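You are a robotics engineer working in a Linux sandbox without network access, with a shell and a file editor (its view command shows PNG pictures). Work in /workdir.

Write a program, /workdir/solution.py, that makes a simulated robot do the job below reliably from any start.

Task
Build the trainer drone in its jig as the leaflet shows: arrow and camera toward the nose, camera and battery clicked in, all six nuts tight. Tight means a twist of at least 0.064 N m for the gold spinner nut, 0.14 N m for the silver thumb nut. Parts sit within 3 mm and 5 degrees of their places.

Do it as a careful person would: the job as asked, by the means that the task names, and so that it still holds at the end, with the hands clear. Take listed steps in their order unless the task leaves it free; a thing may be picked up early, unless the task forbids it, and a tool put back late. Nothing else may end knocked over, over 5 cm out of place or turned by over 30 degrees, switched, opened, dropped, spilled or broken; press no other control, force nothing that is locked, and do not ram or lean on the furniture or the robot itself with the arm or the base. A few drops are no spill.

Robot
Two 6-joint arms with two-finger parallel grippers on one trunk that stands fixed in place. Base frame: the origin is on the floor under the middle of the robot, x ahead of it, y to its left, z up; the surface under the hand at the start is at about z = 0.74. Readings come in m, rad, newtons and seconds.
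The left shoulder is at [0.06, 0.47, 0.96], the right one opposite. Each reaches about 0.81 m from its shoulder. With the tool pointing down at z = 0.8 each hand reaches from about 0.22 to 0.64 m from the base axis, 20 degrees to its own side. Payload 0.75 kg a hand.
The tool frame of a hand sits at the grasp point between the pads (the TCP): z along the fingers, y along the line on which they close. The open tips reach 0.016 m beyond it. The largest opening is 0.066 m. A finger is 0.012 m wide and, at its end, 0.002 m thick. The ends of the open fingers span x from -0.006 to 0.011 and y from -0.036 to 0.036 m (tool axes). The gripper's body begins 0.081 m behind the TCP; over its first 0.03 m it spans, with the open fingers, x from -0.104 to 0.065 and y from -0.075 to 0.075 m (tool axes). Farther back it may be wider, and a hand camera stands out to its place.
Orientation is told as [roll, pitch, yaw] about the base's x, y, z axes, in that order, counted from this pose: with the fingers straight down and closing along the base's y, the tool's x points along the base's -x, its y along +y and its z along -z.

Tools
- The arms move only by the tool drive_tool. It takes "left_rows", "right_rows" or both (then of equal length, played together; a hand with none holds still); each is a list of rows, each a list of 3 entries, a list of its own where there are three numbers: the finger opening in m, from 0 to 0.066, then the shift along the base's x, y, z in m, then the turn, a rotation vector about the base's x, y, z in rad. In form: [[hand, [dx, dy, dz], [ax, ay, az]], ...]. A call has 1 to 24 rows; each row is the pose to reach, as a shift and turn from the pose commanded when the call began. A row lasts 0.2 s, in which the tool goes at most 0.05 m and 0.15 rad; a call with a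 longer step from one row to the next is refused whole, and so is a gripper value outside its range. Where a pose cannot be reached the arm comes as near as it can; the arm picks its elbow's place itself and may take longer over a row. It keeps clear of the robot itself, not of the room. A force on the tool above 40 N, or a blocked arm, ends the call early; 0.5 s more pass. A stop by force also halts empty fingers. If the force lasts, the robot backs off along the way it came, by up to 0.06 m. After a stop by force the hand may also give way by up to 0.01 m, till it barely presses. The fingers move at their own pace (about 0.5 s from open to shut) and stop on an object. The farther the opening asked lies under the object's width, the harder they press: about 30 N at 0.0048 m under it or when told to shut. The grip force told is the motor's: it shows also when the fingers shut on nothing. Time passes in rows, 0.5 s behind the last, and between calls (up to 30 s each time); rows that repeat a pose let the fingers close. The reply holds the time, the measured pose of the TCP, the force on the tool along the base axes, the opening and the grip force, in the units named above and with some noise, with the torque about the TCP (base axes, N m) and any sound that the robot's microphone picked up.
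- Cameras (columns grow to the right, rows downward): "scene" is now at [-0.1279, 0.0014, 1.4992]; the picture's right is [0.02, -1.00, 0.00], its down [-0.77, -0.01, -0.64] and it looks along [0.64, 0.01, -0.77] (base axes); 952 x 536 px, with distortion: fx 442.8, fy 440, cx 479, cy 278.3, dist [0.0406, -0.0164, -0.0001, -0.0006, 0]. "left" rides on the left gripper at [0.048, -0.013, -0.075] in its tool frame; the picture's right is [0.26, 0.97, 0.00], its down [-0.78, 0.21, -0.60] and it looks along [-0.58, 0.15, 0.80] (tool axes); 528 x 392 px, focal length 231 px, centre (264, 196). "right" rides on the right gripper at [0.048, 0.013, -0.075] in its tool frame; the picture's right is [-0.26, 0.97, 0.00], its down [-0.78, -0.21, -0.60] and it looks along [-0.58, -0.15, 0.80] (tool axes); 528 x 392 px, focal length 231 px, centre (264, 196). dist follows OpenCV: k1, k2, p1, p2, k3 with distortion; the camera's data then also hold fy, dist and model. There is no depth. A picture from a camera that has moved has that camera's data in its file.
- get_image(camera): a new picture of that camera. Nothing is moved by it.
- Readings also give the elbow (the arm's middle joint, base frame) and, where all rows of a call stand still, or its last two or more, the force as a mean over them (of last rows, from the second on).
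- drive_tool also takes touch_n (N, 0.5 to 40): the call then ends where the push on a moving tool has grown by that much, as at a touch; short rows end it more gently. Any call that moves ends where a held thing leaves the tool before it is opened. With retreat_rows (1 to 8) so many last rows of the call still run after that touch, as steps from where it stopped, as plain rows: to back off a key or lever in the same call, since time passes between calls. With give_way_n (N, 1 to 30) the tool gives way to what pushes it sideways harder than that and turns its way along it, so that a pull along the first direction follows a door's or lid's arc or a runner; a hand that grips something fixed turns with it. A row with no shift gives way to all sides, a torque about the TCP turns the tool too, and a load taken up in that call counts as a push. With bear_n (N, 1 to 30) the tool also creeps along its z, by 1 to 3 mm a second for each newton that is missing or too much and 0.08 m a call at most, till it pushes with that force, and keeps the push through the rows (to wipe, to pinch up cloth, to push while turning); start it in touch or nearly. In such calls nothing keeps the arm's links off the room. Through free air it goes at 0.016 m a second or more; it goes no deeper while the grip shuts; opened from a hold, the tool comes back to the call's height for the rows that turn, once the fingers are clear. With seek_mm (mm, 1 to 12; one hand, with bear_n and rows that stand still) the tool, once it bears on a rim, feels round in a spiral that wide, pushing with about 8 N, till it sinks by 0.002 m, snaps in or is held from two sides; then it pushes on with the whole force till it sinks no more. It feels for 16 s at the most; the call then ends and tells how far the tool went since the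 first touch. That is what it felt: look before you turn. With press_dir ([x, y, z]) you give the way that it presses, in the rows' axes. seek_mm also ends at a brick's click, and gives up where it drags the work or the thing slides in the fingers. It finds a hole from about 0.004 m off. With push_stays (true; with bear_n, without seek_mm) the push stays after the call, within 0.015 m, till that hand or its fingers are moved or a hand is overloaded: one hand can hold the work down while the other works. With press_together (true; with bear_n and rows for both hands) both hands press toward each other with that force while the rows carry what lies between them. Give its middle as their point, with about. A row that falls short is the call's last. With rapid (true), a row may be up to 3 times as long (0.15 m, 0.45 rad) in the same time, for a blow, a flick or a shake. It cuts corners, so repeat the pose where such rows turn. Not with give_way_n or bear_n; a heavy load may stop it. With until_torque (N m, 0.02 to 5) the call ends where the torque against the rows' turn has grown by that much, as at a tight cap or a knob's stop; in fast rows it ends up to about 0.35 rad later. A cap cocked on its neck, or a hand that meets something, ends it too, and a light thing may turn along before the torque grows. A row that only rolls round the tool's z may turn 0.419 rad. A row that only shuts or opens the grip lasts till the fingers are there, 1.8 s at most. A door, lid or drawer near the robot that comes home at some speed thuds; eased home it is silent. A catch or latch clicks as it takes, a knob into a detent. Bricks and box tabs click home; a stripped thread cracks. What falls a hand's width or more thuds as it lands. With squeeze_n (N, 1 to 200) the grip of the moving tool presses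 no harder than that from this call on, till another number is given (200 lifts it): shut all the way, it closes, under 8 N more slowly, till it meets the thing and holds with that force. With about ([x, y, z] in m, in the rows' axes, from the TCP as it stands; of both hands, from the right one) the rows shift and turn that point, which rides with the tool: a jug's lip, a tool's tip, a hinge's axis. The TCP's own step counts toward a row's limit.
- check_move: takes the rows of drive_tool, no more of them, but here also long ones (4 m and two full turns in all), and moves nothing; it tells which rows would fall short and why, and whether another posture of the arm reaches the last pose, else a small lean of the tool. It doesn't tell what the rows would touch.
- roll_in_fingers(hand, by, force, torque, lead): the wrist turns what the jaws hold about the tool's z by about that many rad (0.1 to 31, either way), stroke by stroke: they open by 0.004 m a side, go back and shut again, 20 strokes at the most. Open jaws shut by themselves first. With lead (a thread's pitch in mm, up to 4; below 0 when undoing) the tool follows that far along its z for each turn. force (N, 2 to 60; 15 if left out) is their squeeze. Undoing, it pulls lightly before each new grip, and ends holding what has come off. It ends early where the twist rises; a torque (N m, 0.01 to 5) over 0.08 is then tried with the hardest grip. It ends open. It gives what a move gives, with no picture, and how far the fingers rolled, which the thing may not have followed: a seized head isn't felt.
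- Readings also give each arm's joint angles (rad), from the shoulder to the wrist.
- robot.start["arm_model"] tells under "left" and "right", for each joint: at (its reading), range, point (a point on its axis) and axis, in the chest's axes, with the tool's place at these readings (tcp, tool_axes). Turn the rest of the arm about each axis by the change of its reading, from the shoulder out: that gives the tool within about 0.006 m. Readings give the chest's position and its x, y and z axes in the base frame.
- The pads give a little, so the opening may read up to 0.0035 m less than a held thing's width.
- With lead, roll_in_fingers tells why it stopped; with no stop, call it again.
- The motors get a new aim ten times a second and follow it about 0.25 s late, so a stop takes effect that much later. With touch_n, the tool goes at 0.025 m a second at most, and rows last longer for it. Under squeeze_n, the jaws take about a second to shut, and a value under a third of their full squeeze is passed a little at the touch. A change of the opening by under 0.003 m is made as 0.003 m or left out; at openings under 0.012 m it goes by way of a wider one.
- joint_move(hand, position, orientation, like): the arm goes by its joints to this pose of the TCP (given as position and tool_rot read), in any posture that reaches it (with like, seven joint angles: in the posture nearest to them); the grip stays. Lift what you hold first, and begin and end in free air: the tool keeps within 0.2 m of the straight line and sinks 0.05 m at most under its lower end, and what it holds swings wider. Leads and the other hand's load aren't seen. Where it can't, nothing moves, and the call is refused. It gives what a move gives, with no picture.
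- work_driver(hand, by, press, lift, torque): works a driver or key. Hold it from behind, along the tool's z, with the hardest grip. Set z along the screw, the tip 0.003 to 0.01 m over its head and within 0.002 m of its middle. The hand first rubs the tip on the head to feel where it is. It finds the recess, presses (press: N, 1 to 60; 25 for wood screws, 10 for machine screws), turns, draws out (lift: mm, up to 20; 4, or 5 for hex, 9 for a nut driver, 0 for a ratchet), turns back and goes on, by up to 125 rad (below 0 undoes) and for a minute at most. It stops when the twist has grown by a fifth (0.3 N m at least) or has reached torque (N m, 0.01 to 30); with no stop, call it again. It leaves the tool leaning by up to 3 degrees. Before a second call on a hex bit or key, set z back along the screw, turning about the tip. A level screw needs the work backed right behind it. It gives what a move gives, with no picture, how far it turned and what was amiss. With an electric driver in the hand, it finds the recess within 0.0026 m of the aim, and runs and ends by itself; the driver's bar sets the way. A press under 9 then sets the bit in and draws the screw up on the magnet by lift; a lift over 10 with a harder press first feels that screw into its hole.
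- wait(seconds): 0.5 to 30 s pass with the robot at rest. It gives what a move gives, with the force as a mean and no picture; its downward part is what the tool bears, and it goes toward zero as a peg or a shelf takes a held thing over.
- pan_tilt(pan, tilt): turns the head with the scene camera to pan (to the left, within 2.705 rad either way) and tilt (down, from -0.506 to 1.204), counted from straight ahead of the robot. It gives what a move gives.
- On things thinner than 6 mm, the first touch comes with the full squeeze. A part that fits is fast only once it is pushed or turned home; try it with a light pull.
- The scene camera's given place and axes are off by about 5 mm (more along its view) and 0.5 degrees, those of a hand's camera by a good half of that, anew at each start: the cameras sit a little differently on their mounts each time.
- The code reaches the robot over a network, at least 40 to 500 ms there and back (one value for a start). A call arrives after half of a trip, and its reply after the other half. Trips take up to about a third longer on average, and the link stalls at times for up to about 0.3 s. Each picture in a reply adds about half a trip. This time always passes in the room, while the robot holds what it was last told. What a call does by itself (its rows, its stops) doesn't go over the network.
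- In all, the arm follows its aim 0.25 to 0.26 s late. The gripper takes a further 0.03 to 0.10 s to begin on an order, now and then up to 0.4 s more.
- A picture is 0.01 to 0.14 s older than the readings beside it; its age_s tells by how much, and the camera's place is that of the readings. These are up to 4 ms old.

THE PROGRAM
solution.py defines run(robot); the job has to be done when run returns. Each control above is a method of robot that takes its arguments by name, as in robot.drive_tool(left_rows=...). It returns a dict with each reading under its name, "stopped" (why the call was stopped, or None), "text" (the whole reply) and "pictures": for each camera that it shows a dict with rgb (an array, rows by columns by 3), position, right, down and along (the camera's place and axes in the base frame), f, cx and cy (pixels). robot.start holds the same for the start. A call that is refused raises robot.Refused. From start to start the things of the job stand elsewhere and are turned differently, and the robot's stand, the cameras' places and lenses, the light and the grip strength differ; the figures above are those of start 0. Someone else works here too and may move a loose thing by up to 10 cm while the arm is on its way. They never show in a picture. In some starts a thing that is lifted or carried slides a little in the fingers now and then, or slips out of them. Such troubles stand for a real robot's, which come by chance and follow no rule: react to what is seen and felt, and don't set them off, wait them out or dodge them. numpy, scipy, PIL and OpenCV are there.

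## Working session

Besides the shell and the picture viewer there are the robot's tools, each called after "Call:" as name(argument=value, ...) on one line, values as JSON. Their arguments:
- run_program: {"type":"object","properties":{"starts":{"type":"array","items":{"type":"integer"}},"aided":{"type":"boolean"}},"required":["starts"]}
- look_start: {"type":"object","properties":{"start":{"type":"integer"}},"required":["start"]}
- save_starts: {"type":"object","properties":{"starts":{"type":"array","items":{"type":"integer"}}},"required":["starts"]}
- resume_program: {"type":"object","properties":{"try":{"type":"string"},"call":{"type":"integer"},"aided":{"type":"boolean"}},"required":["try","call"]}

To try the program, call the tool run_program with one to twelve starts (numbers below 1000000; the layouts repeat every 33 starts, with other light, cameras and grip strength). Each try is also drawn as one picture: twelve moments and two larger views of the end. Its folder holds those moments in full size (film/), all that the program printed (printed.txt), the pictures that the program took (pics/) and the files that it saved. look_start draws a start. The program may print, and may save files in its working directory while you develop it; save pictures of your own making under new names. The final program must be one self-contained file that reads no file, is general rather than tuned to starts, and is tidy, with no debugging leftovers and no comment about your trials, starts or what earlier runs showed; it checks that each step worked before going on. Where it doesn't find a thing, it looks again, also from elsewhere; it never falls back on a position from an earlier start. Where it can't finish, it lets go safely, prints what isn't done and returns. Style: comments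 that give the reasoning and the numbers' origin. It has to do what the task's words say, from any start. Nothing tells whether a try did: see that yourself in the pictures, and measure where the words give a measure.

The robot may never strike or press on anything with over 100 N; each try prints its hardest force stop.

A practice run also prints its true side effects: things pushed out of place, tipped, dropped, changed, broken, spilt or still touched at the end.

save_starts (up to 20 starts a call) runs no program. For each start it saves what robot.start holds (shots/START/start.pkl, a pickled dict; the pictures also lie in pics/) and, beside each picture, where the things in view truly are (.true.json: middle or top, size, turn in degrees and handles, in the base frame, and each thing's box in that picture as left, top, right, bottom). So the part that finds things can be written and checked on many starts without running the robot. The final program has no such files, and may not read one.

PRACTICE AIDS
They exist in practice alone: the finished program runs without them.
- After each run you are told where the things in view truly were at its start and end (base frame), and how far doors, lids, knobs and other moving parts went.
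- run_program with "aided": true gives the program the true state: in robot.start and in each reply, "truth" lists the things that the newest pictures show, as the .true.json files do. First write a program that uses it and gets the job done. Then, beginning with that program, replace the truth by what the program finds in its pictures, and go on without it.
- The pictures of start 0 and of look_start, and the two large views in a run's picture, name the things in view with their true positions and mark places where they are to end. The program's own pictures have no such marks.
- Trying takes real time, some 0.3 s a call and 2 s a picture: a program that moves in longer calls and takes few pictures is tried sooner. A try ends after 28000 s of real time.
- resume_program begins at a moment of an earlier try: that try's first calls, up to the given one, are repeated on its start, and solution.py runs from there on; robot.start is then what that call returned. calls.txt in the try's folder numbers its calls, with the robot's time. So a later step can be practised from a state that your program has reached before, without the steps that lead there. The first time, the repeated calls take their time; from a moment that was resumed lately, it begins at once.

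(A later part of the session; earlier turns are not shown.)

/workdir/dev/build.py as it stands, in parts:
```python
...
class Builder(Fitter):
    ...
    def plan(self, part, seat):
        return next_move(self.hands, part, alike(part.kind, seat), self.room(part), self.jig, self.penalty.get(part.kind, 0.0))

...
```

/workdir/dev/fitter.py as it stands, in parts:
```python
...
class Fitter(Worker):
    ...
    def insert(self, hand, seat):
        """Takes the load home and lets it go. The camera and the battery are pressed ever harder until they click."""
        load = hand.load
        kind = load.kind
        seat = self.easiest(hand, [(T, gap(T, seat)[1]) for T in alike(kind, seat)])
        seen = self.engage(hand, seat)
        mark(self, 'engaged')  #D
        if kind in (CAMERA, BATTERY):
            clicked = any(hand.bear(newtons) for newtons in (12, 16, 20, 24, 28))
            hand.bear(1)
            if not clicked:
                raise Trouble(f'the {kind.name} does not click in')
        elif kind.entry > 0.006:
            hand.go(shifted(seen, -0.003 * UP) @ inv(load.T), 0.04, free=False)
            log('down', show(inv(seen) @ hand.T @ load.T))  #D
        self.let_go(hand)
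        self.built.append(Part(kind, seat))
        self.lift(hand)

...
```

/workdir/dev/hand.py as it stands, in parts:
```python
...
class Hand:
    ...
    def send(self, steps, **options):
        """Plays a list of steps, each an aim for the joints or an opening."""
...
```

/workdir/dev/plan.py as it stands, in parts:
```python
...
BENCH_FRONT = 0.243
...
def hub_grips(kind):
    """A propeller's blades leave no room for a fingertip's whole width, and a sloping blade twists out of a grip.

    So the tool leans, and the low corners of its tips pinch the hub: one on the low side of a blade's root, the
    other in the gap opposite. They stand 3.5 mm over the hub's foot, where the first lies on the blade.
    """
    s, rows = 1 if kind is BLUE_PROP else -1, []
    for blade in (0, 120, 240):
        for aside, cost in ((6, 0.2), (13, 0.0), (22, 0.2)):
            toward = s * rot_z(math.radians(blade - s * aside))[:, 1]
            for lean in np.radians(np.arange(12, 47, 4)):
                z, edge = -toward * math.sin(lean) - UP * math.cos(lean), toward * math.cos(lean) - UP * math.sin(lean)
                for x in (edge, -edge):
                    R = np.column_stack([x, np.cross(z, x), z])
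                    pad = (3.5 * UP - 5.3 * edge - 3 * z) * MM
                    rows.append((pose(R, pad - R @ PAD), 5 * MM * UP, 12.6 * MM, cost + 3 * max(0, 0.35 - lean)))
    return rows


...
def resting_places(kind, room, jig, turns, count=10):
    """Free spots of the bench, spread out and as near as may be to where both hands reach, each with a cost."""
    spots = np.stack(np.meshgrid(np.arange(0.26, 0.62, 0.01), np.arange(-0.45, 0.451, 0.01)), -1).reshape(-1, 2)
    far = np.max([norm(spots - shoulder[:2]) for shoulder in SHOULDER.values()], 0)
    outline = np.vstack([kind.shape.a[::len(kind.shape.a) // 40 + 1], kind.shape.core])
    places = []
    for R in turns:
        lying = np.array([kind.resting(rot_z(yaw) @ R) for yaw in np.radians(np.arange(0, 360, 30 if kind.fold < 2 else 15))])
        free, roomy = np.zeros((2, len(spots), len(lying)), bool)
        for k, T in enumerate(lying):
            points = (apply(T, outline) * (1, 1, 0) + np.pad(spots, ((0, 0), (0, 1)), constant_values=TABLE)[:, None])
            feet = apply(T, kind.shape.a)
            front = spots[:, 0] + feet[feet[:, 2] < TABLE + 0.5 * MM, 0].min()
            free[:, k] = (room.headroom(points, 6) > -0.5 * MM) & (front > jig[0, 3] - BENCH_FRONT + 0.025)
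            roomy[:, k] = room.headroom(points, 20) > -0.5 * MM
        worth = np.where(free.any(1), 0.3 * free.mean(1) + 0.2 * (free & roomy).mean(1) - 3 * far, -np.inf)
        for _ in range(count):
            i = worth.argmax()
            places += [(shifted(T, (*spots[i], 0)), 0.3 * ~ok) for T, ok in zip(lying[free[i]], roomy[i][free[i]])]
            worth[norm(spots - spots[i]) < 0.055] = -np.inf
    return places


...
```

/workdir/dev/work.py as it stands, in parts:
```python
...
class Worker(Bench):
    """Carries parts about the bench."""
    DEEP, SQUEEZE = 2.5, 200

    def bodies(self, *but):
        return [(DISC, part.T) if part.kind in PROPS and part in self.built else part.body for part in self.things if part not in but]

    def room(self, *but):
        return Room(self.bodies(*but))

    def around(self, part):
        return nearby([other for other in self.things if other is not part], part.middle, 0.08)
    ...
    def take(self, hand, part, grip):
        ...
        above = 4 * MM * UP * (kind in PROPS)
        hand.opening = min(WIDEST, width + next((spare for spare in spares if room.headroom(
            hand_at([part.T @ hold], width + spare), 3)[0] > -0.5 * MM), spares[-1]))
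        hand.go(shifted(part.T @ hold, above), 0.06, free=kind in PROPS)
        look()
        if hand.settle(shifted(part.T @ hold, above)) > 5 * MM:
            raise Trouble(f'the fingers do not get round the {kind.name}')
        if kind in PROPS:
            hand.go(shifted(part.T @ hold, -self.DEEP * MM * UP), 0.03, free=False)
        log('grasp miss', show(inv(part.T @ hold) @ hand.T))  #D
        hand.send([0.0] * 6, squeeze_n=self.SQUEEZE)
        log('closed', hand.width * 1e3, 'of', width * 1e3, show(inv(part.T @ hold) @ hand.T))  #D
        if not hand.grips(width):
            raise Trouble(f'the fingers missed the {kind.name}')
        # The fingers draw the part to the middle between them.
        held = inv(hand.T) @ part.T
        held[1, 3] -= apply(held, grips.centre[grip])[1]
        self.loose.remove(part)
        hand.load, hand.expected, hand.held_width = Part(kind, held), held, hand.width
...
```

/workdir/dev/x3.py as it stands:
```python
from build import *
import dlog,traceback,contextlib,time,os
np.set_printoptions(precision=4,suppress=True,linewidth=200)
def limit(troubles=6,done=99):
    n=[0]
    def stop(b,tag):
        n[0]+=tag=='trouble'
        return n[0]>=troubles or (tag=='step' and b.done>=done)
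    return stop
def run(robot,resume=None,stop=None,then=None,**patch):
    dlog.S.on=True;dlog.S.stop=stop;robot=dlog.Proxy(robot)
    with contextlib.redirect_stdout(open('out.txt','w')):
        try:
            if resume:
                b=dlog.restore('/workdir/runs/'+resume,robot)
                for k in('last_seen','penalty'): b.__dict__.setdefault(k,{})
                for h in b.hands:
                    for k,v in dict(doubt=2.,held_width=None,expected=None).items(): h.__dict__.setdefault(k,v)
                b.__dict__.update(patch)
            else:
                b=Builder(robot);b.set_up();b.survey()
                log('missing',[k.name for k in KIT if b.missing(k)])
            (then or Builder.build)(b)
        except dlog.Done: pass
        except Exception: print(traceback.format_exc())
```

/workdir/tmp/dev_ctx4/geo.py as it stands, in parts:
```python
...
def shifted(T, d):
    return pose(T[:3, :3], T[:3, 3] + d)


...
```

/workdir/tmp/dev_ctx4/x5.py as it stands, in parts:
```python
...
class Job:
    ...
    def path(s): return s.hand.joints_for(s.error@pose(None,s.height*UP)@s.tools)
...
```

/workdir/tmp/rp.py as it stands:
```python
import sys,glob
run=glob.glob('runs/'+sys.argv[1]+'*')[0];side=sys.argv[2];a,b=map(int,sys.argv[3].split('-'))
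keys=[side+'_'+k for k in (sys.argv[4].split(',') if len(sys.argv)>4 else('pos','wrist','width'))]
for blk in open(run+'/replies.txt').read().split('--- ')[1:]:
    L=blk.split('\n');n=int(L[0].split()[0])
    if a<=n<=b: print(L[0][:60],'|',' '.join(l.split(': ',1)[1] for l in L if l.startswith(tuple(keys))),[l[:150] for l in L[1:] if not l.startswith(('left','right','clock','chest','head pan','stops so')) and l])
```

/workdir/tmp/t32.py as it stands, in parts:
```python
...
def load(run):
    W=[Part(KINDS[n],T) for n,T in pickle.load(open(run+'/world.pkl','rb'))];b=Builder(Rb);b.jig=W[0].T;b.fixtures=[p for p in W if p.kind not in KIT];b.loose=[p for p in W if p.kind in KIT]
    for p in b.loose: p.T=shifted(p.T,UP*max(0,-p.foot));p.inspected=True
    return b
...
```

```bash
cd /workdir; grep -E "TEST|closed|Error|STOP" runs/036*/out.txt | sed -e 's/of 12.60//' | awk '/closed/{c=$3" "$4" "$5" "$6;next}{print $0" <"c">"}' | sed -E 's/\| [-0-9. ]+\] ([0-9.]+) w/] \1 w/' | cut -c1-220
```

```text
 661 TEST 36 1.50 200 foot 18 cam 0.60 grip [-0.1 0.5 0.3 | 0.5 -2.2 5.5] w 11.8 w 11.8 [-0.0 -0.0 -0.1 ] 0.76 w 11.8 [-0.0 -0.0 -0.1 | -0.0 0.0 -0.2] 0.75 <11.80 [-1.4 0.4 0.5>
 687 TEST 36 4.50 200 foot 0 cam 0.60 grip [-2.3 1.0 5.0 | 5.9 4.8 -11.0] w 10.4 w 10.4 [-0.9 0.3 0.2 ] 0.61 w 10.4 [-0.4 0.1 0.1 | 0.2 -0.4 -0.2] 0.62 <10.40 [-2.7 -0.8 2.7>
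 714 TEST 36 1.50 12 foot 0 cam 0.60 grip [-0.5 -1.0 6.2 | -11.0 6.8 -11.7] w 10.9 w 10.9 [0.0 -0.3 0.0 ] 0.67 w 10.9 [0.1 -0.4 0.2 | 0.0 0.4 -0.3] 0.66 <10.90 [-2.0 -0.1 1.5>
 739 TEST 36 4.50 12 foot 0 cam 0.60 grip [1.7 -5.0 4.0 | 2.9 -3.5 -3.8] w 11.2 w 11.2 [0.0 -0.1 0.1 ] 0.69 w 11.2 [0.0 -0.1 -0.1 | -0.3 0.6 -1.4] 0.69 <11.50 [-4.1 -0.5 3.9>
 768 TEST 44 1.50 200 foot 0 cam -0.70 grip [-4.7 0.9 0.8 | -2.7 3.0 -19.5] w 10.4 w 10.4 [-0.6 -0.1 0.1 ] 0.57 w 10.4 [-0.5 -0.1 0.1 | -0.0 0.4 0.1] 0.58 <10.40 [1.0 -0.1 1.0>
 795 TEST 44 4.50 200 foot 0 cam -0.70 grip [4.3 5.2 2.5 | 2.8 2.0 -5.2] w 10.6 w 10.6 [-0.0 0.1 -0.1 ] 0.65 w 10.6 [0.1 0.1 -0.0 | -0.2 0.0 -0.7] 0.62 <10.90 [-0.2 2.6 2.8>
 823 TEST 44 1.50 12 foot 0 cam -0.70 grip [-2.4 2.0 0.1 | 4.6 2.3 0.9] w 10.9 w 10.9 [-0.2 -0.1 0.1 ] 0.53 w 10.9 [-0.1 0.1 0.0 | -0.0 -0.0 -0.1] 0.55 <10.90 [2.6 -1.5 -0.4>
 840 TEST 44 4.50 12 TROUBLE the fingers missed the white propeller <0.00 [3.8 0.7 1.0>
 865 TEST 28 1.50 200 foot 0 cam 0.50 grip [-2.1 0.2 1.2 | -3.8 -0.6 -4.3] w 10.6 w 10.6 [0.0 -0.0 0.2 ] 0.76 w 10.6 [0.0 0.0 0.2 | 0.2 0.2 -0.5] 0.75 <10.90 [-2.1 1.1 0.8>
 894 TEST 28 4.50 200 foot 0 cam 0.50 grip [1.9 2.1 2.9 | 0.5 3.2 -4.0] w 10.6 w 10.6 [0.1 0.0 0.0 ] 0.68 w 10.6 [0.1 0.0 -0.0 | -0.3 -0.3 -1.2] 0.70 <10.90 [-0.8 -1.6 3.3>
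 920 TEST 28 1.50 12 foot 0 cam 0.50 grip [2.6 2.4 4.1 | 2.7 -0.2 -10.3] w 10.9 w 10.9 [-0.0 0.0 -0.0 ] 0.71 w 10.9 [-0.0 0.0 0.0 | -0.0 -0.0 -0.1] 0.69 <10.90 [-1.2 0.3 3.9>
 946 TEST 28 4.50 12 foot 0 cam 0.50 grip [0.9 -3.2 3.9 | 0.8 -1.4 -6.7] w 11.2 w 10.9 [0.1 -0.0 -0.1 ] 0.69 w 10.9 [0.1 -0.1 -0.1 | -0.0 0.3 -0.6] 0.71 <11.20 [-3.7 -0.7 3.7>
 974 TEST 20 1.50 200 foot 0 cam 0.30 grip [0.7 0.6 0.4 | 0.2 1.6 -14.5] w 10.4 w 10.4 [-0.0 -0.0 0.0 ] 0.69 w 10.4 [-0.0 -0.0 0.0 | 0.0 -0.0 -0.0] 0.68 <10.40 [-1.0 -0.2 0.7>
 999 TEST 20 4.50 200 foot 0 cam 0.30 grip [-2.9 0.8 4.2 | 0.3 1.3 -6.3] w 10.4 w 10.4 [0.0 -0.0 0.0 ] 0.75 w 10.4 [0.0 -0.0 0.1 | 0.1 0.0 -0.3] 0.74 <10.40 [-1.3 2.0 4.1>
1024 TEST 20 1.50 12 foot 0 cam 0.30 grip [-1.4 0.3 1.3 | -0.8 -1.1 -8.9] w 10.9 w 10.9 [-0.0 -0.0 0.0 ] 0.76 w 10.9 [0.0 -0.0 0.0 | 0.1 0.0 -0.3] 0.76 <10.90 [-0.5 -0.3 3.0>
1052 TEST 20 4.50 12 foot 0 cam 0.30 grip [-2.5 0.6 4.3 | -1.1 1.1 -7.2] w 10.9 w 10.9 [-0.2 -0.0 0.1 ] 0.67 w 10.9 [-0.2 -0.0 0.1 | -0.1 -0.2 -0.1] 0.70 <10.90 [-3.2 0.7 3.9>
1079 TEST 36 1.50 200 foot 0 cam 0.60 grip [-2.5 0.6 0.4 | -0.9 0.4 -10.1] w 10.4 w 10.4 [-0.0 0.0 0.1 ] 0.77 w 10.4 [-0.0 0.1 0.0 | 0.2 0.0 -0.5] 0.77 <10.40 [-1.6 0.2 1.0>
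1105 TEST 36 4.50 200 foot 0 cam 0.60 grip [-4.4 1.0 2.5 | -2.2 -3.7 -6.8] w 10.6 w 10.6 [0.1 0.1 0.1 ] 0.72 w 10.4 [0.2 0.1 0.1 | 0.5 0.2 -0.9] 0.75 <10.60 [-3.2 -0.1 2.6>
1131 TEST 36 1.50 12 foot 0 cam 0.60 grip [-2.4 0.7 1.8 | -0.9 0.1 -9.7] w 10.9 w 10.9 [0.0 0.1 -0.0 ] 0.75 w 10.9 [0.0 0.0 -0.2 | 0.2 -0.0 -0.4] 0.75 <11.20 [-1.5 0.5 2.4>
1157 TEST 36 4.50 12 foot 0 cam 0.60 grip [1.2 -3.9 3.1 | 1.8 -2.1 -3.8] w 11.5 w 11.5 [-0.0 -0.1 0.1 ] 0.74 w 11.2 [0.0 -0.2 0.4 | -0.0 -0.9 -1.7] 0.74 <11.50 [-3.7 -0.5 3.2>
1185 TEST 44 1.50 200 foot 0 cam -0.70 grip [-5.8 0.7 2.0 | -4.2 1.6 -6.4] w 10.6 w 10.6 [0.0 -0.1 0.0 ] 0.69 w 10.6 [0.0 -0.1 0.0 | 0.1 -0.1 -0.5] 0.68 <10.60 [1.2 -0.8 0.4>
1212 TEST 44 4.50 200 foot 0 cam -0.70 grip [3.2 4.1 1.7 | 2.8 1.9 -9.5] w 10.4 w 10.4 [-0.0 0.1 -0.0 ] 0.63 w 10.4 [-0.0 -0.0 -0.0 | -0.1 -0.1 -0.4] 0.60 <10.40 [-0.6 2.3 2.3>
1240 TEST 44 1.50 12 foot 0 cam -0.70 grip [2.2 2.6 0.7 | 0.8 -0.0 1.0] w 12.0 w 12.0 [0.1 0.1 0.1 ] 0.67 w 12.0 [0.1 -0.0 0.0 | -0.1 -0.0 -0.2] 0.69 <12.00 [0.4 1.3 -0.1>
1267 TEST 44 4.50 12 foot 0 cam -0.70 grip [2.8 -7.0 3.8 | 2.0 -5.4 -7.4] w 10.9 w 10.9 [0.2 -0.4 0.2 ] 0.61 w 10.9 [0.2 -0.5 0.2 | -0.1 -0.0 0.1] 0.60 <10.90 [1.9 2.1 2.7>
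1296 TEST 28 1.50 200 foot 0 cam 0.50 grip [0.1 -1.4 1.5 | -1.2 -1.0 -14.1] w 10.4 w 10.4 [-0.0 -0.0 0.0 ] 0.77 w 10.4 [-0.0 -0.0 0.1 | 0.1 -0.0 0.1] 0.77 <10.40 [-0.9 0.9 0.6>
1324 TEST 28 4.50 200 foot 0 cam 0.50 grip [-0.5 -0.8 5.4 | -8.1 -0.2 -10.8] w 10.4 w 10.4 [0.1 -0.5 0.3 ] 0.59 w 10.4 [0.1 -0.6 0.2 | 0.3 0.3 -0.2] 0.57 <10.40 [-2.6 -0.7 3.0>
1351 TEST 28 1.50 12 foot 0 cam 0.50 grip [1.4 1.3 1.8 | -0.1 0.5 -9.1] w 10.9 w 10.9 [-0.0 0.0 -0.1 ] 0.73 w 10.9 [0.0 0.0 -0.1 | -0.1 -0.0 -0.4] 0.73 <10.90 [-2.4 0.1 2.0>
1378 TEST 28 4.50 12 foot 0 cam 0.50 grip [2.4 2.4 4.1 | 0.5 1.2 -5.4] w 11.2 w 10.9 [-0.0 0.2 -0.1 ] 0.71 w 10.9 [0.1 0.2 0.1 | -0.3 -0.4 -1.3] 0.69 <11.20 [-3.9 -1.1 3.6>
1404 TEST 20 1.50 200 foot 0 cam 0.30 grip [-1.6 0.6 2.0 | -0.3 2.0 -11.5] w 10.4 w 10.4 [0.0 -0.0 -0.1 ] 0.76 w 10.4 [0.0 0.0 -0.1 | 0.1 -0.0 -0.3] 0.76 <10.40 [-0.5 1.1 1.0>
1430 TEST 20 4.50 200 foot 0 cam 0.30 grip [-1.6 0.6 0.9 | -1.4 -1.3 -16.2] w 10.4 w 10.4 [-0.0 -0.0 -0.0 ] 0.74 w 10.4 [0.0 -0.0 -0.1 | -0.0 -0.0 0.0] 0.77 <11.50 [-1.7 0.5 1.3>
1458 TEST 20 1.50 12 foot 0 cam 0.30 grip [-1.2 0.2 1.0 | -0.9 -0.6 -7.5] w 10.9 w 10.9 [-0.0 0.0 -0.1 ] 0.75 w 10.9 [-0.0 0.0 -0.0 | 0.1 0.1 -0.4] 0.74 <10.90 [-0.4 -0.3 2.2>
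1485 TEST 20 4.50 12 foot 0 cam 0.30 grip [-0.5 0.3 1.5 | -1.8 -8.6 -11.0] w 10.9 w 10.9 [-0.0 -0.0 -0.1 ] 0.69 w 10.9 [-0.0 0.0 -0.0 | -0.1 -0.2 0.3] 0.70 <12.60 [-2.4 -0.2 1.2>
```

```bash
cd /workdir; python - <<'E'
p='dev/work.py';s=open(p).read()
s=s.replace("-self.DEEP * MM * UP","-2 * MM * UP")
s=s.replace("hand.send([0.0] * 6, squeeze_n=self.SQUEEZE)","hand.send([0.0] * 5, squeeze_n=16 if kind in PROPS else 200)")
s=s.replace("    DEEP, SQUEEZE = 2.5, 200\n","")
open(p,'w').write(s)
p='dev/plan.py';s=open(p).read()
s=s.replace("((6, 0.2), (13, 0.0), (22, 0.2))","((13, 0.3), (21, 0.0), (28, 0.3))")
s=s.replace("cost + 3 * max(0, 0.35 - lean))","cost + 3 * max(0, 0.35 - lean, lean - 0.62))")
s=s.replace('''    outline = np.vstack([kind.shape.a[::len''','''    # What slips out of the fingers near the bench's edge may end on the floor.
    risk = 1.5 * np.maximum(0, 1 - (spots[:, 0] - jig[0, 3] + BENCH_FRONT) / 0.13) ** 2
    outline = np.vstack([kind.shape.a[::len''')
s=s.replace("- 3 * far, -np.inf)","- 3 * far - risk, -np.inf)")
s=s.replace("(shifted(T, (*spots[i], 0)), 0.3 * ~ok)","(shifted(T, (*spots[i], 0)), risk[i] + 0.3 * ~ok)")
open(p,'w').write(s)
p='dev/fitter.py';s=open(p).read()
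s=s.replace("hand.go(shifted(seen, -0.003 * UP) @ inv(load.T), 0.04, free=False)","hand.go(shifted(seen, -0.003 * UP * (kind not in PROPS)) @ inv(load.T), 0.04, free=False)")
open(p,'w').write(s)
E
cat > solution.py <<'E'
import sys;sys.path.insert(0,'/workdir/dev')
import x3
def run(robot): x3.run(robot,'024_start0/marks/639.pkl',stop=x3.limit(6,18),done=11)
E
```

```text
(no output)
```

Call:
resume_program(try="024_start0", call=639, aided=true)

```text
start 0: the program ran to its end; ended at 3211 s after 506 calls; force stops 1, the hardest at 40 N; side effects: none; picture: runs/037_start0/film.png
truly, at the start (base frame, m): bottom plate middle [0.665, -0.165, 0.767], turned -176.0 degrees; red motor arm middle [0.364, -0.246, 0.76], turned -1.0 degrees; red motor arm middle [0.363, -0.144, 0.76], turned 82.0 degrees; grey motor arm middle [0.422, -0.346, 0.76], turned 76.0 degrees; grey motor arm middle [0.367, -0.516, 0.76], turned 72.0 degrees; clamp plate middle [0.533, -0.26, 0.765], turned -58.0 degrees; autopilot board middle [0.345, -0.029, 0.748], turned -146.0 degrees; battery plate middle [0.642, -0.459, 0.751], turned -84.0 degrees; white propeller middle [0.454, 0.327, 0.764], turned 0.0 degrees; blue propeller middle [0.586, 0.329, 0.764], turned 0.0 degrees; white propeller middle [0.454, 0.191, 0.764], turned 0.0 degrees; blue propeller middle [0.573, 0.205, 0.75], turned 6.0 degrees; yellow camera middle [0.354, 0.054, 0.751], turned 157.0 degrees; silver thumb nut middle [0.408, 0.092, 0.746], turned 147.0 degrees; silver thumb nut middle [0.523, 0.429, 0.746], turned -35.0 degrees; trainer battery middle [0.323, -0.381, 0.756], turned 45.0 degrees
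truly, at the end (base frame, m): bottom plate middle [0.493, -0.05, 0.793], turned -90.0 degrees; red motor arm middle [0.453, -0.103, 0.788], turned -135.0 degrees; red motor arm middle [0.453, 0.003, 0.788], turned 134.0 degrees; grey motor arm middle [0.56, 0.0, 0.791], turned 41.0 degrees; grey motor arm middle [0.558, -0.102, 0.79], turned -44.0 degrees; clamp plate middle [0.505, -0.05, 0.789], turned -90.0 degrees; autopilot board middle [0.504, -0.05, 0.785], turned -90.0 degrees; battery plate middle [0.504, -0.05, 0.81], turned -90.0 degrees; white propeller middle [0.413, 0.053, 0.796], turned 118.0 degrees; blue propeller middle [0.431, -0.144, 0.796], turned -30.0 degrees; white propeller middle [0.585, -0.148, 0.799], turned -121.0 degrees; blue propeller middle [0.61, 0.04, 0.8], turned 29.0 degrees; yellow camera middle [0.426, -0.05, 0.781], turned -90.0 degrees; silver thumb nut middle [0.452, -0.05, 0.813], turned -9.0 degrees; trainer battery middle [0.504, -0.05, 0.824], turned -91.0 degrees; gold spinner nut middle [0.597, 0.032, 0.813], turned 125.0 degrees
```

```bash
cd /workdir; cut -c1-150 runs/037*/out.txt | awk '/inspect spinner/{f=1} !f' | grep -E "move|TROUBLE|PLACED|STOP|peck|closed|step" | cut -c1-130; cut -c1-190 runs/037*/out.txt | awk '/inspect spinner/{f=1} f' | grep -v -E "settle|slid|grasp miss|flat" | head -90
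```

```text
 639 MARK step clock 0 cpu 0
 645 TROUBLE the battery is not where it should be
 657 move battery right 0.23 True [501.6 -48.2 804.5 | -0.5 -0.4 -0.7] hold [ 0.  0. 19.] lean 17.87
 664 closed 34.40 of 34.50 [-0.0 -0.2 0.1 | -0.1 -0.0 -0.1]
 673 peck 0 [0. 0.] [ 0.6 -0.9  2.6]
 683 PLACED battery [-0.3 -0.6 0.9 | 0.1 -0.0 0.1] 0.59 free [0.1 -0.5 1.5 | 0.8 -0.8 -0.2] 0.63
 683 MARK step clock 1876 cpu 4
 692 move blue propeller left 4.57 False [390.0 120.0 740.0 | -0.0 -0.0 -120.0] hold [-23.866  39.337   4.5  ] lean 9.96
 698 closed 16.20 of 16.50 [-1.7 1.5 3.0 | -0.2 -0.2 -0.2]
 710 move blue propeller left 1.17 True [592.4 35.9 790.2 | -1.3 2.3 178.1] hold [0. 0. 5.] lean 31.86
 718 closed 11.20 of 12.60 [-0.0 1.5 2.9 | -0.2 -0.1 -0.2]
 727 peck 0 [0. 0.] [0.2 0.2 8.5]
 735 PLACED blue propeller [-0.2 0.5 0.8 | 0.1 -0.1 0.3] 0.67 free [-0.0 0.5 1.3 | 0.8 -0.1 0.0] 0.70
 735 MARK step clock 1993 cpu 11
 741 move white propeller left 1.96 False [350.0 70.0 740.0 | 0.0 0.0 45.0] hold [0. 0. 5.] lean 20.23
 749 closed 10.90 of 12.60 [-1.3 -0.8 0.4 | 0.1 0.0 0.3]
 763 move white propeller right 0.77 True [588.2 -137.6 790.1 | 0.8 -2.2 134.2] hold [0. 0. 5.] lean 20.02
 771 closed 10.90 of 12.60 [1.2 -1.2 0.4 | 0.4 0.4 -0.1]
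 778 STOP drive_tool stopped in row 4 (right hand): the held thing left the tool; the commanded pose is now the measured one
 778 TROUBLE the right hand was stopped: stopped in row 4 (right hand): the held thing left the tool; the commanded pose is now th
 791 move white propeller right 3.34 True [588.2 -137.6 790.1 | 1.8 -0.1 -0.8] hold [0. 0. 5.] lean 20.05
 799 closed 10.90 of 12.60 [-1.2 0.2 1.4 | 0.0 -0.5 0.2]
 806 peck 0 [0. 0.] [0.4 0.7 8.3]
 814 PLACED white propeller [1.8 3.0 -0.2 | 0.0 0.0 0.0] 0.53 free [1.9 3.1 -0.5 | 3.8 -0.9 0.2] 0.56
 814 MARK step clock 2154 cpu 24
 822 move white propeller left 1.32 True [417.6 41.6 790.1 | -0.5 -0.5 -1.6] hold [0. 0. 5.] lean 20.26
 828 closed 10.90 of 12.60 [-0.5 -0.4 3.6 | 0.0 0.4 -0.3]
 836 peck 0 [0. 0.] [-0.5  0.4  7.2]
 844 PLACED white propeller [-0.4 0.4 0.5 | 0.0 -0.0 -0.1] 0.72 free [-0.4 0.4 0.8 | 0.0 -0.4 -0.0] 0.73
 844 MARK step clock 2215 cpu 29
 851 move blue propeller left 1.64 True [414.1 -134.0 791.6 | -0.7 -0.3 29.2] hold [0. 0. 5.] lean 35.98
 857 closed 11.50 of 12.60 [-0.6 0.2 1.7 | -0.0 0.2 0.2]
 865 peck 0 [0. 0.] [ 0.5 -1.5  9.1]
 868 STOP drive_tool stopped in row 2 (left hand): the force on the tool passed its limit at 40 N (the readings are from after the
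 868 TROUBLE the left hand was stopped: stopped in row 2 (left hand): the force on the tool passed its limit at 40 N (the readings
 884 move blue propeller right 1.31 True [414.1 -134.0 791.6 | -0.8 0.1 89.2] hold [0. 0. 5.] lean 19.83
 892 closed 10.90 of 12.60 [-0.4 0.9 2.6 | -0.1 -0.1 0.4]
 899 peck 0 [0. 0.] [ 0.3 -0.3  6.1]
 908 PLACED blue propeller [-1.2 -0.2 -0.4 | -0.0 -0.0 0.0] 0.58 free [-1.2 -0.2 -0.8 | 0.2 -0.5 0.0] 0.60
 908 MARK step clock 2345 cpu 38
 918 inspect spinner nut [-0.6 -0.2 -0.7 | -0.6 -2.0 3.3] 0.74 foot -0.83 tilt 0.50 at [0.354 0.127 0.746]
 918 move spinner nut left 2.04 False [430.0 130.1 747.0 | 0.0 127.3 127.3] hold [0.  0.  6.5] lean 3.53
 920 refit [-0.9 -0.3 0.2 | 0.0 -0.1 0.0] 0.61 123.45 0.62 0.74
 922 refit [-0.7 -1.0 0.2 | 0.0 0.0 0.0] 0.58 291.45 0.60 0.74
 925 closed 12.90 of 13.80 [-0.8 -0.8 -0.9 | 0.2 -0.2 0.1]
 927 in hand [0.2 -0.1 -0.7 | -0.0 0.0 0.1] 0.58 12.90
 927 MARK held clock 2386 cpu 41
 930 in hand [0.1 -0.1 -0.6 | -0.0 0.1 0.5] 0.52 12.90
 931 set down [-0.4 -1.2 -0.2 | 0.3 0.0 -0.0]
 937 inspect spinner nut [0.9 -2.9 -0.5 | -6.7 -0.3 -4.8] 0.73 foot -2.84 tilt 6.67 at [0.429 0.139 0.745]
 937 move spinner nut left 1.92 True [592.3 36.1 801.7 | -1.8 0.3 73.1] hold [0.  0.  6.5] lean 48.18
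 939 refit [0.6 -1.2 -0.1 | -0.0 0.0 -0.0] 0.67 136.50 0.67 0.72
 941 refit [0.7 -1.7 -0.7 | -0.0 0.7 -0.0] 0.58 246.75 0.61 0.72
 944 closed 12.30 of 13.80 [-0.9 0.5 -0.4 | -0.1 -0.1 -0.3]
 946 in hand [0.3 0.5 0.0 | -0.0 0.0 -0.2] 0.28 12.30
 946 MARK held clock 2427 cpu 44
 949 in hand [0.2 0.0 -0.4 | -0.0 -0.0 -0.0] 0.61 12.30
 949 sight [-0.3 -0.4 0.5 | 0.5 -0.1 -0.2] 0.51 2803.34 host [-0.0 0.0 -0.0 | 0.0 0.0 0.0] 0.56 33.97
 951 in hand [0.2 0.0 -0.3 | -0.0 -0.0 -0.1] 0.61 12.30
 951 sight [-0.7 -0.5 0.5 | 0.6 0.0 -0.1] 0.55 2758.15 host [-0.2 -0.1 -0.0 | 0.0 0.0 -0.0] 0.51 38.74
 952 peck 0 [0. 0.] [ 0.4 -0.3  2.6]
 953 peck 1 [-0.5  0.5] [-0.1 -0.5 -0.6]
 954 in hand [-0.3 -0.2 -0.5 | 0.0 0.1 -0.0] 0.48 12.30
 954 sight [-0.5 0.5 0.5 | 0.3 0.2 0.1] 0.55 2765.51 host [-0.1 -0.1 -0.0 | 0.0 0.0 -0.0] 0.51 62.99
 954 seen [-0.1 -1.3 -0.6]
 954 MARK engaged clock 2443 cpu 44
 956 stroke left 80.00 lean 44.00
 959 sight [-0.3 0.8 0.4 | 0.6 0.6 0.1] 0.49 1022.52 host [-0.1 0.9 0.0 | 0.0 0.0 -0.3] 0.45 428.56
 959 nut 4.50 -> 5.93 [0.2 -0.7 5.9 | 0.0 -0.0 60.0] 0.59 
 961 sight [-1.1 0.5 0.6 | 0.3 0.5 -0.2] 0.52 1597.71 host [0.4 1.4 -0.1 | 0.0 -0.0 -0.7] 0.50 735.75
 961 nut 5.93 -> 5.78 [0.4 -0.6 5.8 | 0.0 0.0 0.0] 0.65 ([0.804, 0.824], 128.0, 0)
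 963   stroke 14 [ 0.7  0.  -0. ] [-0.8 -2.1 -0.9] 13.20 13.30 tz 0.08
 965   stroke 14 [-1.4  0.1 -0.9] [-0.6 -0.4 -0.7] 13.20 12.90 tz 0.06
 967   stroke 14 [-0.8  0.2 -0.1] [-0.3 -1.  -0.6] 12.90 13.10 tz 0.08
 969   stroke 14 [-1.   0.4 -1. ] [ 0.   0.3 -2.5] 12.30 14.50 tz 0.08
 971   stroke 14 [ 0.  -0.8 -0.3] [-0.7 -0.2 -0.8] 12.90 13.40 tz 0.08
 973   stroke 14 [-0.3 -0.2 -0.3] [-0.7 -0.8 -1. ] 13.40 12.60 tz 0.04
 975   stroke 14 [-0.7 -0.4 -0.4] [-1.1 -1.1 -0.7] 13.20 13.60 tz 0.08
 977   stroke 14 [-0.6  0.5 -1.2] [-1.   0.6 -2. ] 12.60 13.60 tz 0.04
 979   stroke 14 [-0.4 -0.7 -0.8] [-0.3 -0.8 -1.3] 12.90 13.80 tz 0.02
 980 sight [-2.6 1.2 0.9 | 0.2 0.5 -0.2] 0.49 1637.61 host [0.3 1.1 -0.1 | 0.0 0.0 -0.5] 0.52 717.17
 980 nut 4.18 -> 3.82 [0.4 -0.8 3.8 | 0.0 0.0 -0.0] 0.58 ([0.802, 0.822], 129.0, 0)
 982   stroke 14 [1.7 1.  0.3] [ 0.3 -0.1 -1.6] 13.20 13.00 tz 0.07
 984   stroke 14 [-0.8 -0.4  0.5] [ 0.6  0.2 -0.6] 13.40 12.90 tz 0.09
 986   stroke 14 [ 0.7 -0.2 -0.5] [-0.2  0.4 -1.1] 12.60 12.80 tz 0.05
 988   stroke 14 [-0.  -0.4 -0.3] [ 0.5 -0.6 -0.8] 12.90 13.20 tz 0.04
 990   stroke 14 [ 0.2  0.1 -0.9] [ 0.6 -0.  -1.3] 13.20 12.70 tz 0.02
 992   stroke 14 [-0.2 -0.6 -0.2] [ 0.3  0.3 -0.8] 13.20 12.60 tz 0.03
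 994   stroke 14 [ 0.4  0.2 -0.1] [ 0.8  0.7 -1.2] 12.60 13.00 tz -0.04
 996   stroke 14 [-0.3 -0.1 -0.3] [ 0.1  0.7 -2.2] 12.90 13.50 tz 0.04
 998   stroke 14 [-0.1 -0.4 -0.1] [-0.1  0.2 -2. ] 13.20 13.10 tz -0.01
 999 sight [-2.8 1.2 1.3 | 0.0 0.2 -0.4] 0.52 1622.42 host [-0.1 1.1 0.0 | 0.0 0.0 -0.4] 0.51 713.73
 999 nut 2.22 -> 1.60 [-0.0 -0.9 1.6 | 0.0 0.0 -0.0] 0.57 ([0.801, 0.821], 138.0, 0)
1001   stroke 14 [0.6 0.1 0.8] [0.7 0.4 0.1] 13.40 12.40 tz -0.13
1003   stroke 14 [ 0.3  0.3 -0.1] [ 1.1  0.8 -1. ] 12.60 12.90 tz -0.00
1005   stroke 14 [-0.5 -0.1  1.4] [ 1.1  0.9 -1.1] 12.60 14.60 tz 0.03
1007   stroke 14 [ 0.2  0.1 -0.3] [ 0.8  0.5 -0.6] 13.20 13.50 tz -0.09
1009   stroke 14 [-0.1  0.4 -0.8] [ 1.2  0.9 -1.9] 13.40 13.10 tz 0.05
1010 sight [-2.0 0.1 1.2 | 0.4 0.4 -0.2] 0.52 1743.46 host [0.5 -0.3 -0.2 | 0.0 0.1 0.0] 0.44 718.12
1010 nut 0.71 -> 1.21 [0.3 -0.4 1.2 | 0.1 0.0 -0.0] 0.63 ([0.8, 0.82], 104.0, 0)
1010   again [-2.743  0.77   1.379]
1014   stroke 14 [-0.7  0.3 -3.9] [-0.2  0.6 -4.6] 12.90 12.60 tz 0.08
1016   stroke 14 [-0.2 -0.7  0.3] [ 0.1 -0.2 -0.3] 12.60 14.10 tz 0.05
1018   stroke 14 [ 0.7 -0.1  0.7] [ 0.7 -0.3 -0.3] 12.90 13.30 tz -0.02
1020   stroke 14 [-0.1  0.1 -0.3] [ 1.2  0.2 -1.2] 13.40 12.70 tz -0.05
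1022   stroke 14 [-0.1 -0.2 -0.2] [ 1.3  0.3 -0.6] 12.90 13.10 tz -0.04
1023 sight [-0.9 -0.3 0.7 | 0.4 0.3 -0.4] 0.37 1667.55 host [0.4 1.4 -0.1 | 0.0 0.0 -1.0] 0.47 721.77
1023 nut 0.32 -> 0.90 [0.5 -0.9 0.9 | 0.0 0.0 -0.0] 0.58 ([0.799, 0.819], 135.0, 0)
1025   stroke 14 [-0.2  1.1 -0.1] [-0.1  0.2 -1. ] 13.20 12.70 tz -0.03
1027   stroke 15 [-0.4  0.4 -0.5] [ 0.6 -0.1 -0.7] 12.90 13.90 tz -0.12
1029   stroke 16 [-0.6  1.3 -1. ] [ 0.4  0.7 -1.1] 12.60 14.40 tz -0.11
1031   stroke 17 [ 0.8 -0.3  0.3] [ 0.5  0.7 -0.2] 12.60 15.90 tz -0.18
1033   stroke 18 [-0.2  1.2  0.4] [ 0.6 -0.3 -0.6] 12.60 15.80 tz -0.18
1035   stroke 19 [ 0.   0.1 -0.1] [ 0.8  0.8 -0.7] 12.60 17.50 tz -0.17
1035 TROUBLE the spinner nut does not get tight
1035 MARK trouble clock 2786 cpu 46
1038 stroke left 80.00 lean 44.00
1040 sight [1.3 -0.6 -0.7 | 0.1 -0.1 0.2] 0.19 1020.78 host [-0.2 0.1 -0.0 | -0.0 0.0 -0.0] 0.27 384.71
1040 nut 0.90 -> 2.35 [0.6 -1.1 2.3 | 0.0 -0.0 -0.0] 0.56 ([0.799, 0.819], 126.0, 0)
1042 sight [1.4 -1.5 -0.5 | 0.4 0.9 -0.5] 0.36 1648.58 host [0.3 -0.1 -0.0 | -0.0 -0.0 0.0] 0.38 725.13
1042 nut 2.35 -> 2.10 [0.3 -0.6 2.1 | 0.0 0.0 0.0] 0.61 ([0.799, 0.819], 126.0, 0)
1044   stroke 14 [-0.2 -0.8  0.7] [-0.7 -1.2 -0.2] 12.60 13.00 tz 0.01
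1046   stroke 14 [-0.1 -0.6 -0.3] [-0.2 -3.1  3. ] 12.90 12.10 tz -0.01
1046   again [ 1.261 -0.476  2.925]
1050   stroke 14 [ 0.9 -1.6  2.5] [-0.7 -1.3 -1.9] 12.60 12.40 tz -0.02
1052   stroke 14 [-0.6 -0.4  0. ] [-0.6  0.   0. ] 12.60 12.00 tz -0.10
1054   stroke 14 [0.1 0.1 0.3] [-0.5 -1.2  0.1] 12.60 12.40 tz -0.02
1056   stroke 14 [ 0.1 -1.3 -0.1] [-0.4 -1.  -0.7] 12.60 12.50 tz -0.08
1058   stroke 14 [ 0.7 -0.3 -0.2] [-0.6 -0.5 -0.9] 12.60 12.50 tz -0.03
1059 sight [1.8 -2.1 -0.3 | 0.6 0.4 -0.6] 0.28 1561.04 host [0.4 -0.0 0.0 | -0.0 -0.0 0.1] 0.24 726.92
```

```bash
cd /workdir; cut -c1-150 runs/037*/out.txt | awk '$1>=771 && $1<=791 || $1>=857 && $1<=884' | grep -v settle; python tmp/rp.py 037 right 771-778 pos,tool_rot,width,grip;  python tmp/rp.py 037 left 864-870 pos,wrist,width,joint; python tmp/nv.py 037 4 0.9 773-777 786 865-866
```

```text
 771 closed 10.90 of 12.60 [1.2 -1.2 0.4 | 0.4 0.4 -0.1]
 773 in hand [-0.5 0.1 0.8 | -0.1 -0.2 2.4] 0.15 10.90
 773    slid [1.1 1.2 -0.7 | -3.1 -2.2 6.9] 0.72
 773    slid [-0.1 -0.0 0.2 | 0.3 0.2 0.1] 0.72
 773 MARK held clock 2075 cpu 18
 775 in hand [-0.1 -0.0 0.2 | 0.0 0.3 0.1] 0.74 10.90
 775 sight [0.2 -0.0 0.4 | 0.1 0.1 0.0] 0.49 2438.44 host [0.3 0.4 -0.0 | -0.0 0.0 0.2] 0.51 54.18
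 777 in hand [-0.0 0.0 0.3 | 0.1 0.1 0.1] 0.75 10.90
 777 sight [-0.1 -0.1 0.2 | 0.1 -0.1 -0.0] 0.48 2302.09 host [0.0 0.0 -0.0 | -0.0 0.0 0.0] 0.44 86.59
 778 STOP drive_tool stopped in row 4 (right hand): the held thing left the tool; the commanded pose is now the measured one
 778 TROUBLE the right hand was stopped: stopped in row 4 (right hand): the held thing left the tool; the commanded pose is now the measured one
 778 MARK trouble clock 2086 cpu 18
 787 search white propeller 1 -> 0 [(array([0.437, 0.331, 0.763]), np.float64(0.85)), (array([ 0.592, -0.134,  0.796]), np.float64(0.79))]
 791 inspect white propeller [-0.3 0.2 -0.1 | -0.9 0.3 -0.3] 0.78 foot 52.07 tilt 0.61 at [ 0.592 -0.134  0.796]
 791    flat 0.76 foot 52.13
 791 move white propeller right 3.34 True [588.2 -137.6 790.1 | 1.8 -0.1 -0.8] hold [0. 0. 5.] lean 20.05
 857 closed 11.50 of 12.60 [-0.6 0.2 1.7 | -0.0 0.2 0.2]
 859 in hand [-1.1 -0.7 -0.5 | 0.1 0.7 -2.1] 0.69 10.90
 859    slid [-1.6 -0.6 0.3 | 0.2 1.9 -2.1] 0.70
 859    slid [-0.2 0.0 0.4 | -0.1 0.4 -0.0] 0.70
 859 MARK held clock 2245 cpu 31
 862 in hand [-0.5 0.1 0.7 | 0.6 0.1 -0.1] 0.73 10.90
 862 sight [-0.7 -1.8 1.0 | 0.3 -0.1 0.0] 0.57 1351.11 host [-0.2 0.1 -0.0 | -0.0 0.0 0.0] 0.10 48.33
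 864 in hand [-0.5 0.1 0.7 | 0.6 0.1 -0.1] 0.73 10.90
 864 sight [-0.6 -2.0 0.7 | 0.3 -0.2 0.1] 0.57 1292.55 host [-0.1 0.1 -0.0 | -0.0 0.0 0.0] 0.08 50.54
 865 peck 0 [0. 0.] [ 0.5 -1.5  9.1]
 866 in hand [0.2 -0.2 -0.7 | 1.0 1.7 -1.3] 0.67 10.90
 866    slid [-0.5 0.2 0.0 | 4.3 4.0 0.4] 0.72
 866 sight [-1.1 -1.7 0.7 | 0.2 -0.3 0.1] 0.58 1067.52 host [-0.4 0.5 -0.0 | -0.0 0.0 0.2] 0.32 71.10
 866 seen [ 0.7 -1.4  9.4]
 866 MARK engaged clock 2259 cpu 32
 867 down [-0.2 0.7 14.8 | -2.3 -0.4 -0.1]
 868 STOP drive_tool stopped in row 2 (left hand): the force on the tool passed its limit at 40 N (the readings are from after the stop); the commande
 868 TROUBLE the left hand was stopped: stopped in row 2 (left hand): the force on the tool passed its limit at 40 N (the readings are from after the 
 868 MARK trouble clock 2263 cpu 32
 880 search blue propeller 1 -> 0 [(array([ 0.415, -0.136,  0.795]), np.float64(0.76))]
 884 inspect blue propeller [0.1 0.1 0.4 | -0.1 -0.6 0.1] 0.67 foot 51.60 tilt 1.00 at [ 0.415 -0.136  0.795]
 884    flat 0.67 foot 51.70
 884 move blue propeller right 1.31 True [414.1 -134.0 791.6 | -0.8 0.1 89.2] hold [0. 0. 5.] lean 19.83
771 drive_tool {'squeeze_n': 16} | [0.3414, 0.0822, 0.765] [-0.007, 0.41, -2.484] 0.0109 14.5 []
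772 drive_tool {} | [0.3405, 0.0814, 0.8136] [-0.007, 0.407, -2.482] 0.0109 14.5 []
774 drive_tool {} | [0.5878, -0.1304, 0.8465] [-0.031, 0.466, -2.883] 0.0109 14.9 []
776 drive_tool {} | [0.5866, -0.1289, 0.8333] [-0.031, 0.456, -2.875] 0.0109 14.5 []
778 drive_tool {} | [0.587, -0.1311, 0.8276] [-0.026, 0.463, -2.88] 0.002 16.3 ['stopped in row 4 (right hand): the held thing left the tool; the commanded pose is now the measured one']
865 drive_tool {} | [0.4196, -0.131, 0.8267] [-17.2, 22.4, 3.8] 0.0109 [0.946, 1.127, 0.0, 0.607, 0.408, 0.862, 2.442] []
867 drive_tool {} | [0.418, -0.1301, 0.8328] [-2.2, 0.6, 4.5] 0.0109 [0.937, 1.213, 0.0, 0.403, 0.4, 1.038, 2.471] []
868 drive_tool {} | [0.4176, -0.1301, 0.8477] [-3.5, 3.0, 2.9] 0.023 [0.935, 1.208, 0.0, 0.365, 0.396, 1.08, 2.477] ['stopped in row 2 (left hand): the force on the tool passed its limit at 40 N (the readings are from after the stop); the commanded pose is now the mea']
869 drive_tool {} | [0.4121, -0.1228, 0.8175] [21.6, -28.4, -4.8] 0.035 [0.935, 1.192, 0.0, 0.483, 0.412, 1.021, 2.445] []
870 drive_tool {} | [0.4038, -0.1083, 0.8519] [13.6, -18.5, -5.6] 0.035 [0.934, 1.035, 0.0, 0.675, 0.414, 1.007, 2.442] []
7
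```

View /workdir/tmp/m.png

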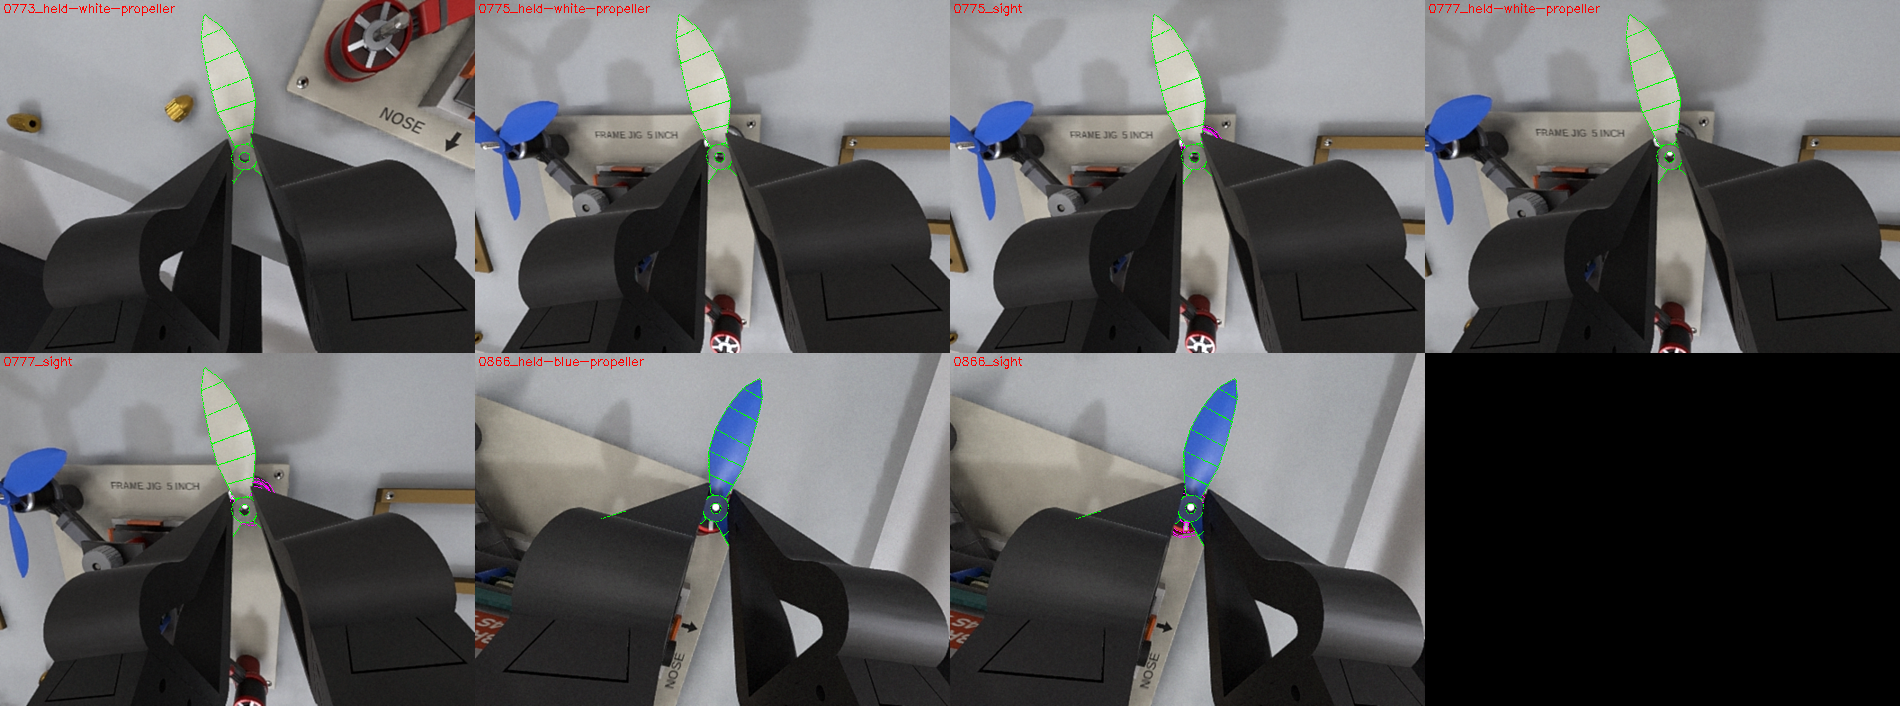

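```bash
cd /workdir; cut -c1-150 runs/037*/out.txt | awk '$1>=1059' | grep -v -E "settle|sight" | awk '/stroke [0-9]/{printf "%s/%s ", $3,$NF;next}{print}' | cut -c1-260; python tmp/rp.py 037 left 1024-1035 pos,wrist,ft,width | cut -c1-200; python tmp/nv.py 037 3 1.2 '0961*nut' '0980*nut' '1010*nut' '1023*nut' '1040*nut' '1042*nut'
```

```text
1059 nut 0.86 -> 1.57 [0.3 -0.7 1.6 | 0.0 0.0 -0.0] 0.61 ([0.799, 0.819], 126.0, 0)
14/-0.03 14/-0.12 14/-0.13 14/-0.04 14/-0.03 1070 nut 0.68 -> 2.32 [0.3 -0.7 2.3 | 0.0 0.0 0.0] 0.61 ([0.799, 0.819], 125.0, 0)
14/-0.08 14/-0.09 14/-0.11 14/-0.06 14/-0.02 14/-0.04 1082   again [1.317 0.322 3.22 ]
14/0.03 1086   again [ 0.326 -0.75   2.667]
14/0.02 1091 nut 0.90 -> -1.75 [0.0 -0.1 -1.7 | -0.0 -0.0 0.0] 0.31 ([0.803, 0.824], 125.0, 1)
1091   again [3.178 0.455 1.993]
14/0.03 14/-0.02 14/-0.09 1099   again [ 0.804 -0.623  3.267]
14/-0.02 14/-0.10 1106 nut -1.75 -> -3.08 [0.0 -0.2 -3.1 | -0.0 -0.0 -0.0] 0.37 ([0.803, 0.824], 125.0, 1)
14/-0.04 14/-0.03 14/-0.10 14/-0.07 14/0.04 1117 nut -3.08 -> -3.75 [-0.1 0.3 -3.8 | -0.0 -0.0 -0.0] 0.35 ([0.803, 0.823], 125.0, 1)
14/-0.07 14/0.02 14/0.03 14/-0.11 14/-0.02 1128 nut -3.75 -> -3.95 [-0.1 0.3 -4.0 | 0.0 0.0 0.0] 0.39 ([0.803, 0.823], 125.0, 1)
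14/-0.03 15/-0.02 16/-0.11 17/-0.09 18/-0.02 19/-0.15 1140 TROUBLE the spinner nut does not get tight
1140 MARK trouble clock 3202 cpu 49
1143 stroke left 80.00 lean 44.00
1145 nut -3.95 -> -6.54 [-0.1 0.1 -6.5 | -0.0 -0.0 -0.0] 0.27 ([0.803, 0.824], 125.0, 1)
1145 TROUBLE the spinner nut is not where it should be
1145 MARK trouble clock 3211 cpu 49
1024 drive_tool {'squeeze_n': 14, 'until_torque': 0.064} | [0.5989, 0.0463, 0.8257] [-24.4, 11.4, 4.7] [-0.02, -0.34, 0.36] 0.0132 []
1025 drive_tool {} | [0.5879, 0.0413, 0.8148] [-18.1, 22.1, 5.0] [-0.34, -0.1, -0.25] 0.0221 []
1026 drive_tool {'squeeze_n': 15, 'until_torque': 0.064} | [0.5996, 0.046, 0.8261] [-24.9, 12.2, 3.7] [-0.14, -0.28, 0.41] 0.0129 []
1027 drive_tool {} | [0.5877, 0.0421, 0.8143] [-16.6, 20.1, 3.5] [-0.34, -0.14, -0.22] 0.0218 []
1028 drive_tool {'squeeze_n': 16, 'until_torque': 0.064} | [0.5994, 0.0469, 0.8257] [-25.3, 12.0, 4.8] [-0.08, -0.29, 0.41] 0.0126 []
1029 drive_tool {} | [0.589, 0.0404, 0.8155] [-8.8, 10.2, 3.4] [-0.16, 0.03, -0.07] 0.0216 []
1030 drive_tool {'squeeze_n': 17, 'until_torque': 0.064} | [0.5995, 0.0468, 0.8266] [-25.5, 11.9, 3.8] [-0.16, -0.24, 0.45] 0.0126 []
1031 drive_tool {} | [0.5881, 0.042, 0.8157] [-19.2, 21.0, 4.1] [-0.29, -0.19, -0.28] 0.0216 []
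1032 drive_tool {'squeeze_n': 18, 'until_torque': 0.064} | [0.5996, 0.0458, 0.8262] [-25.5, 12.7, 4.7] [-0.19, -0.23, 0.44] 0.0126 []
1033 drive_tool {} | [0.5883, 0.0409, 0.8152] [-18.8, 22.6, 4.4] [-0.21, -0.22, -0.29] 0.0216 []
1034 drive_tool {'squeeze_n': 19, 'until_torque': 0.064} | [0.5998, 0.0468, 0.8261] [-25.4, 11.7, 5.4] [-0.16, -0.26, 0.46] 0.0126 []
1035 drive_tool {} | [0.5881, 0.0413, 0.8152] [-7.5, 9.5, 4.6] [-0.14, 0.0, -0.13] 0.0216 []
6
```

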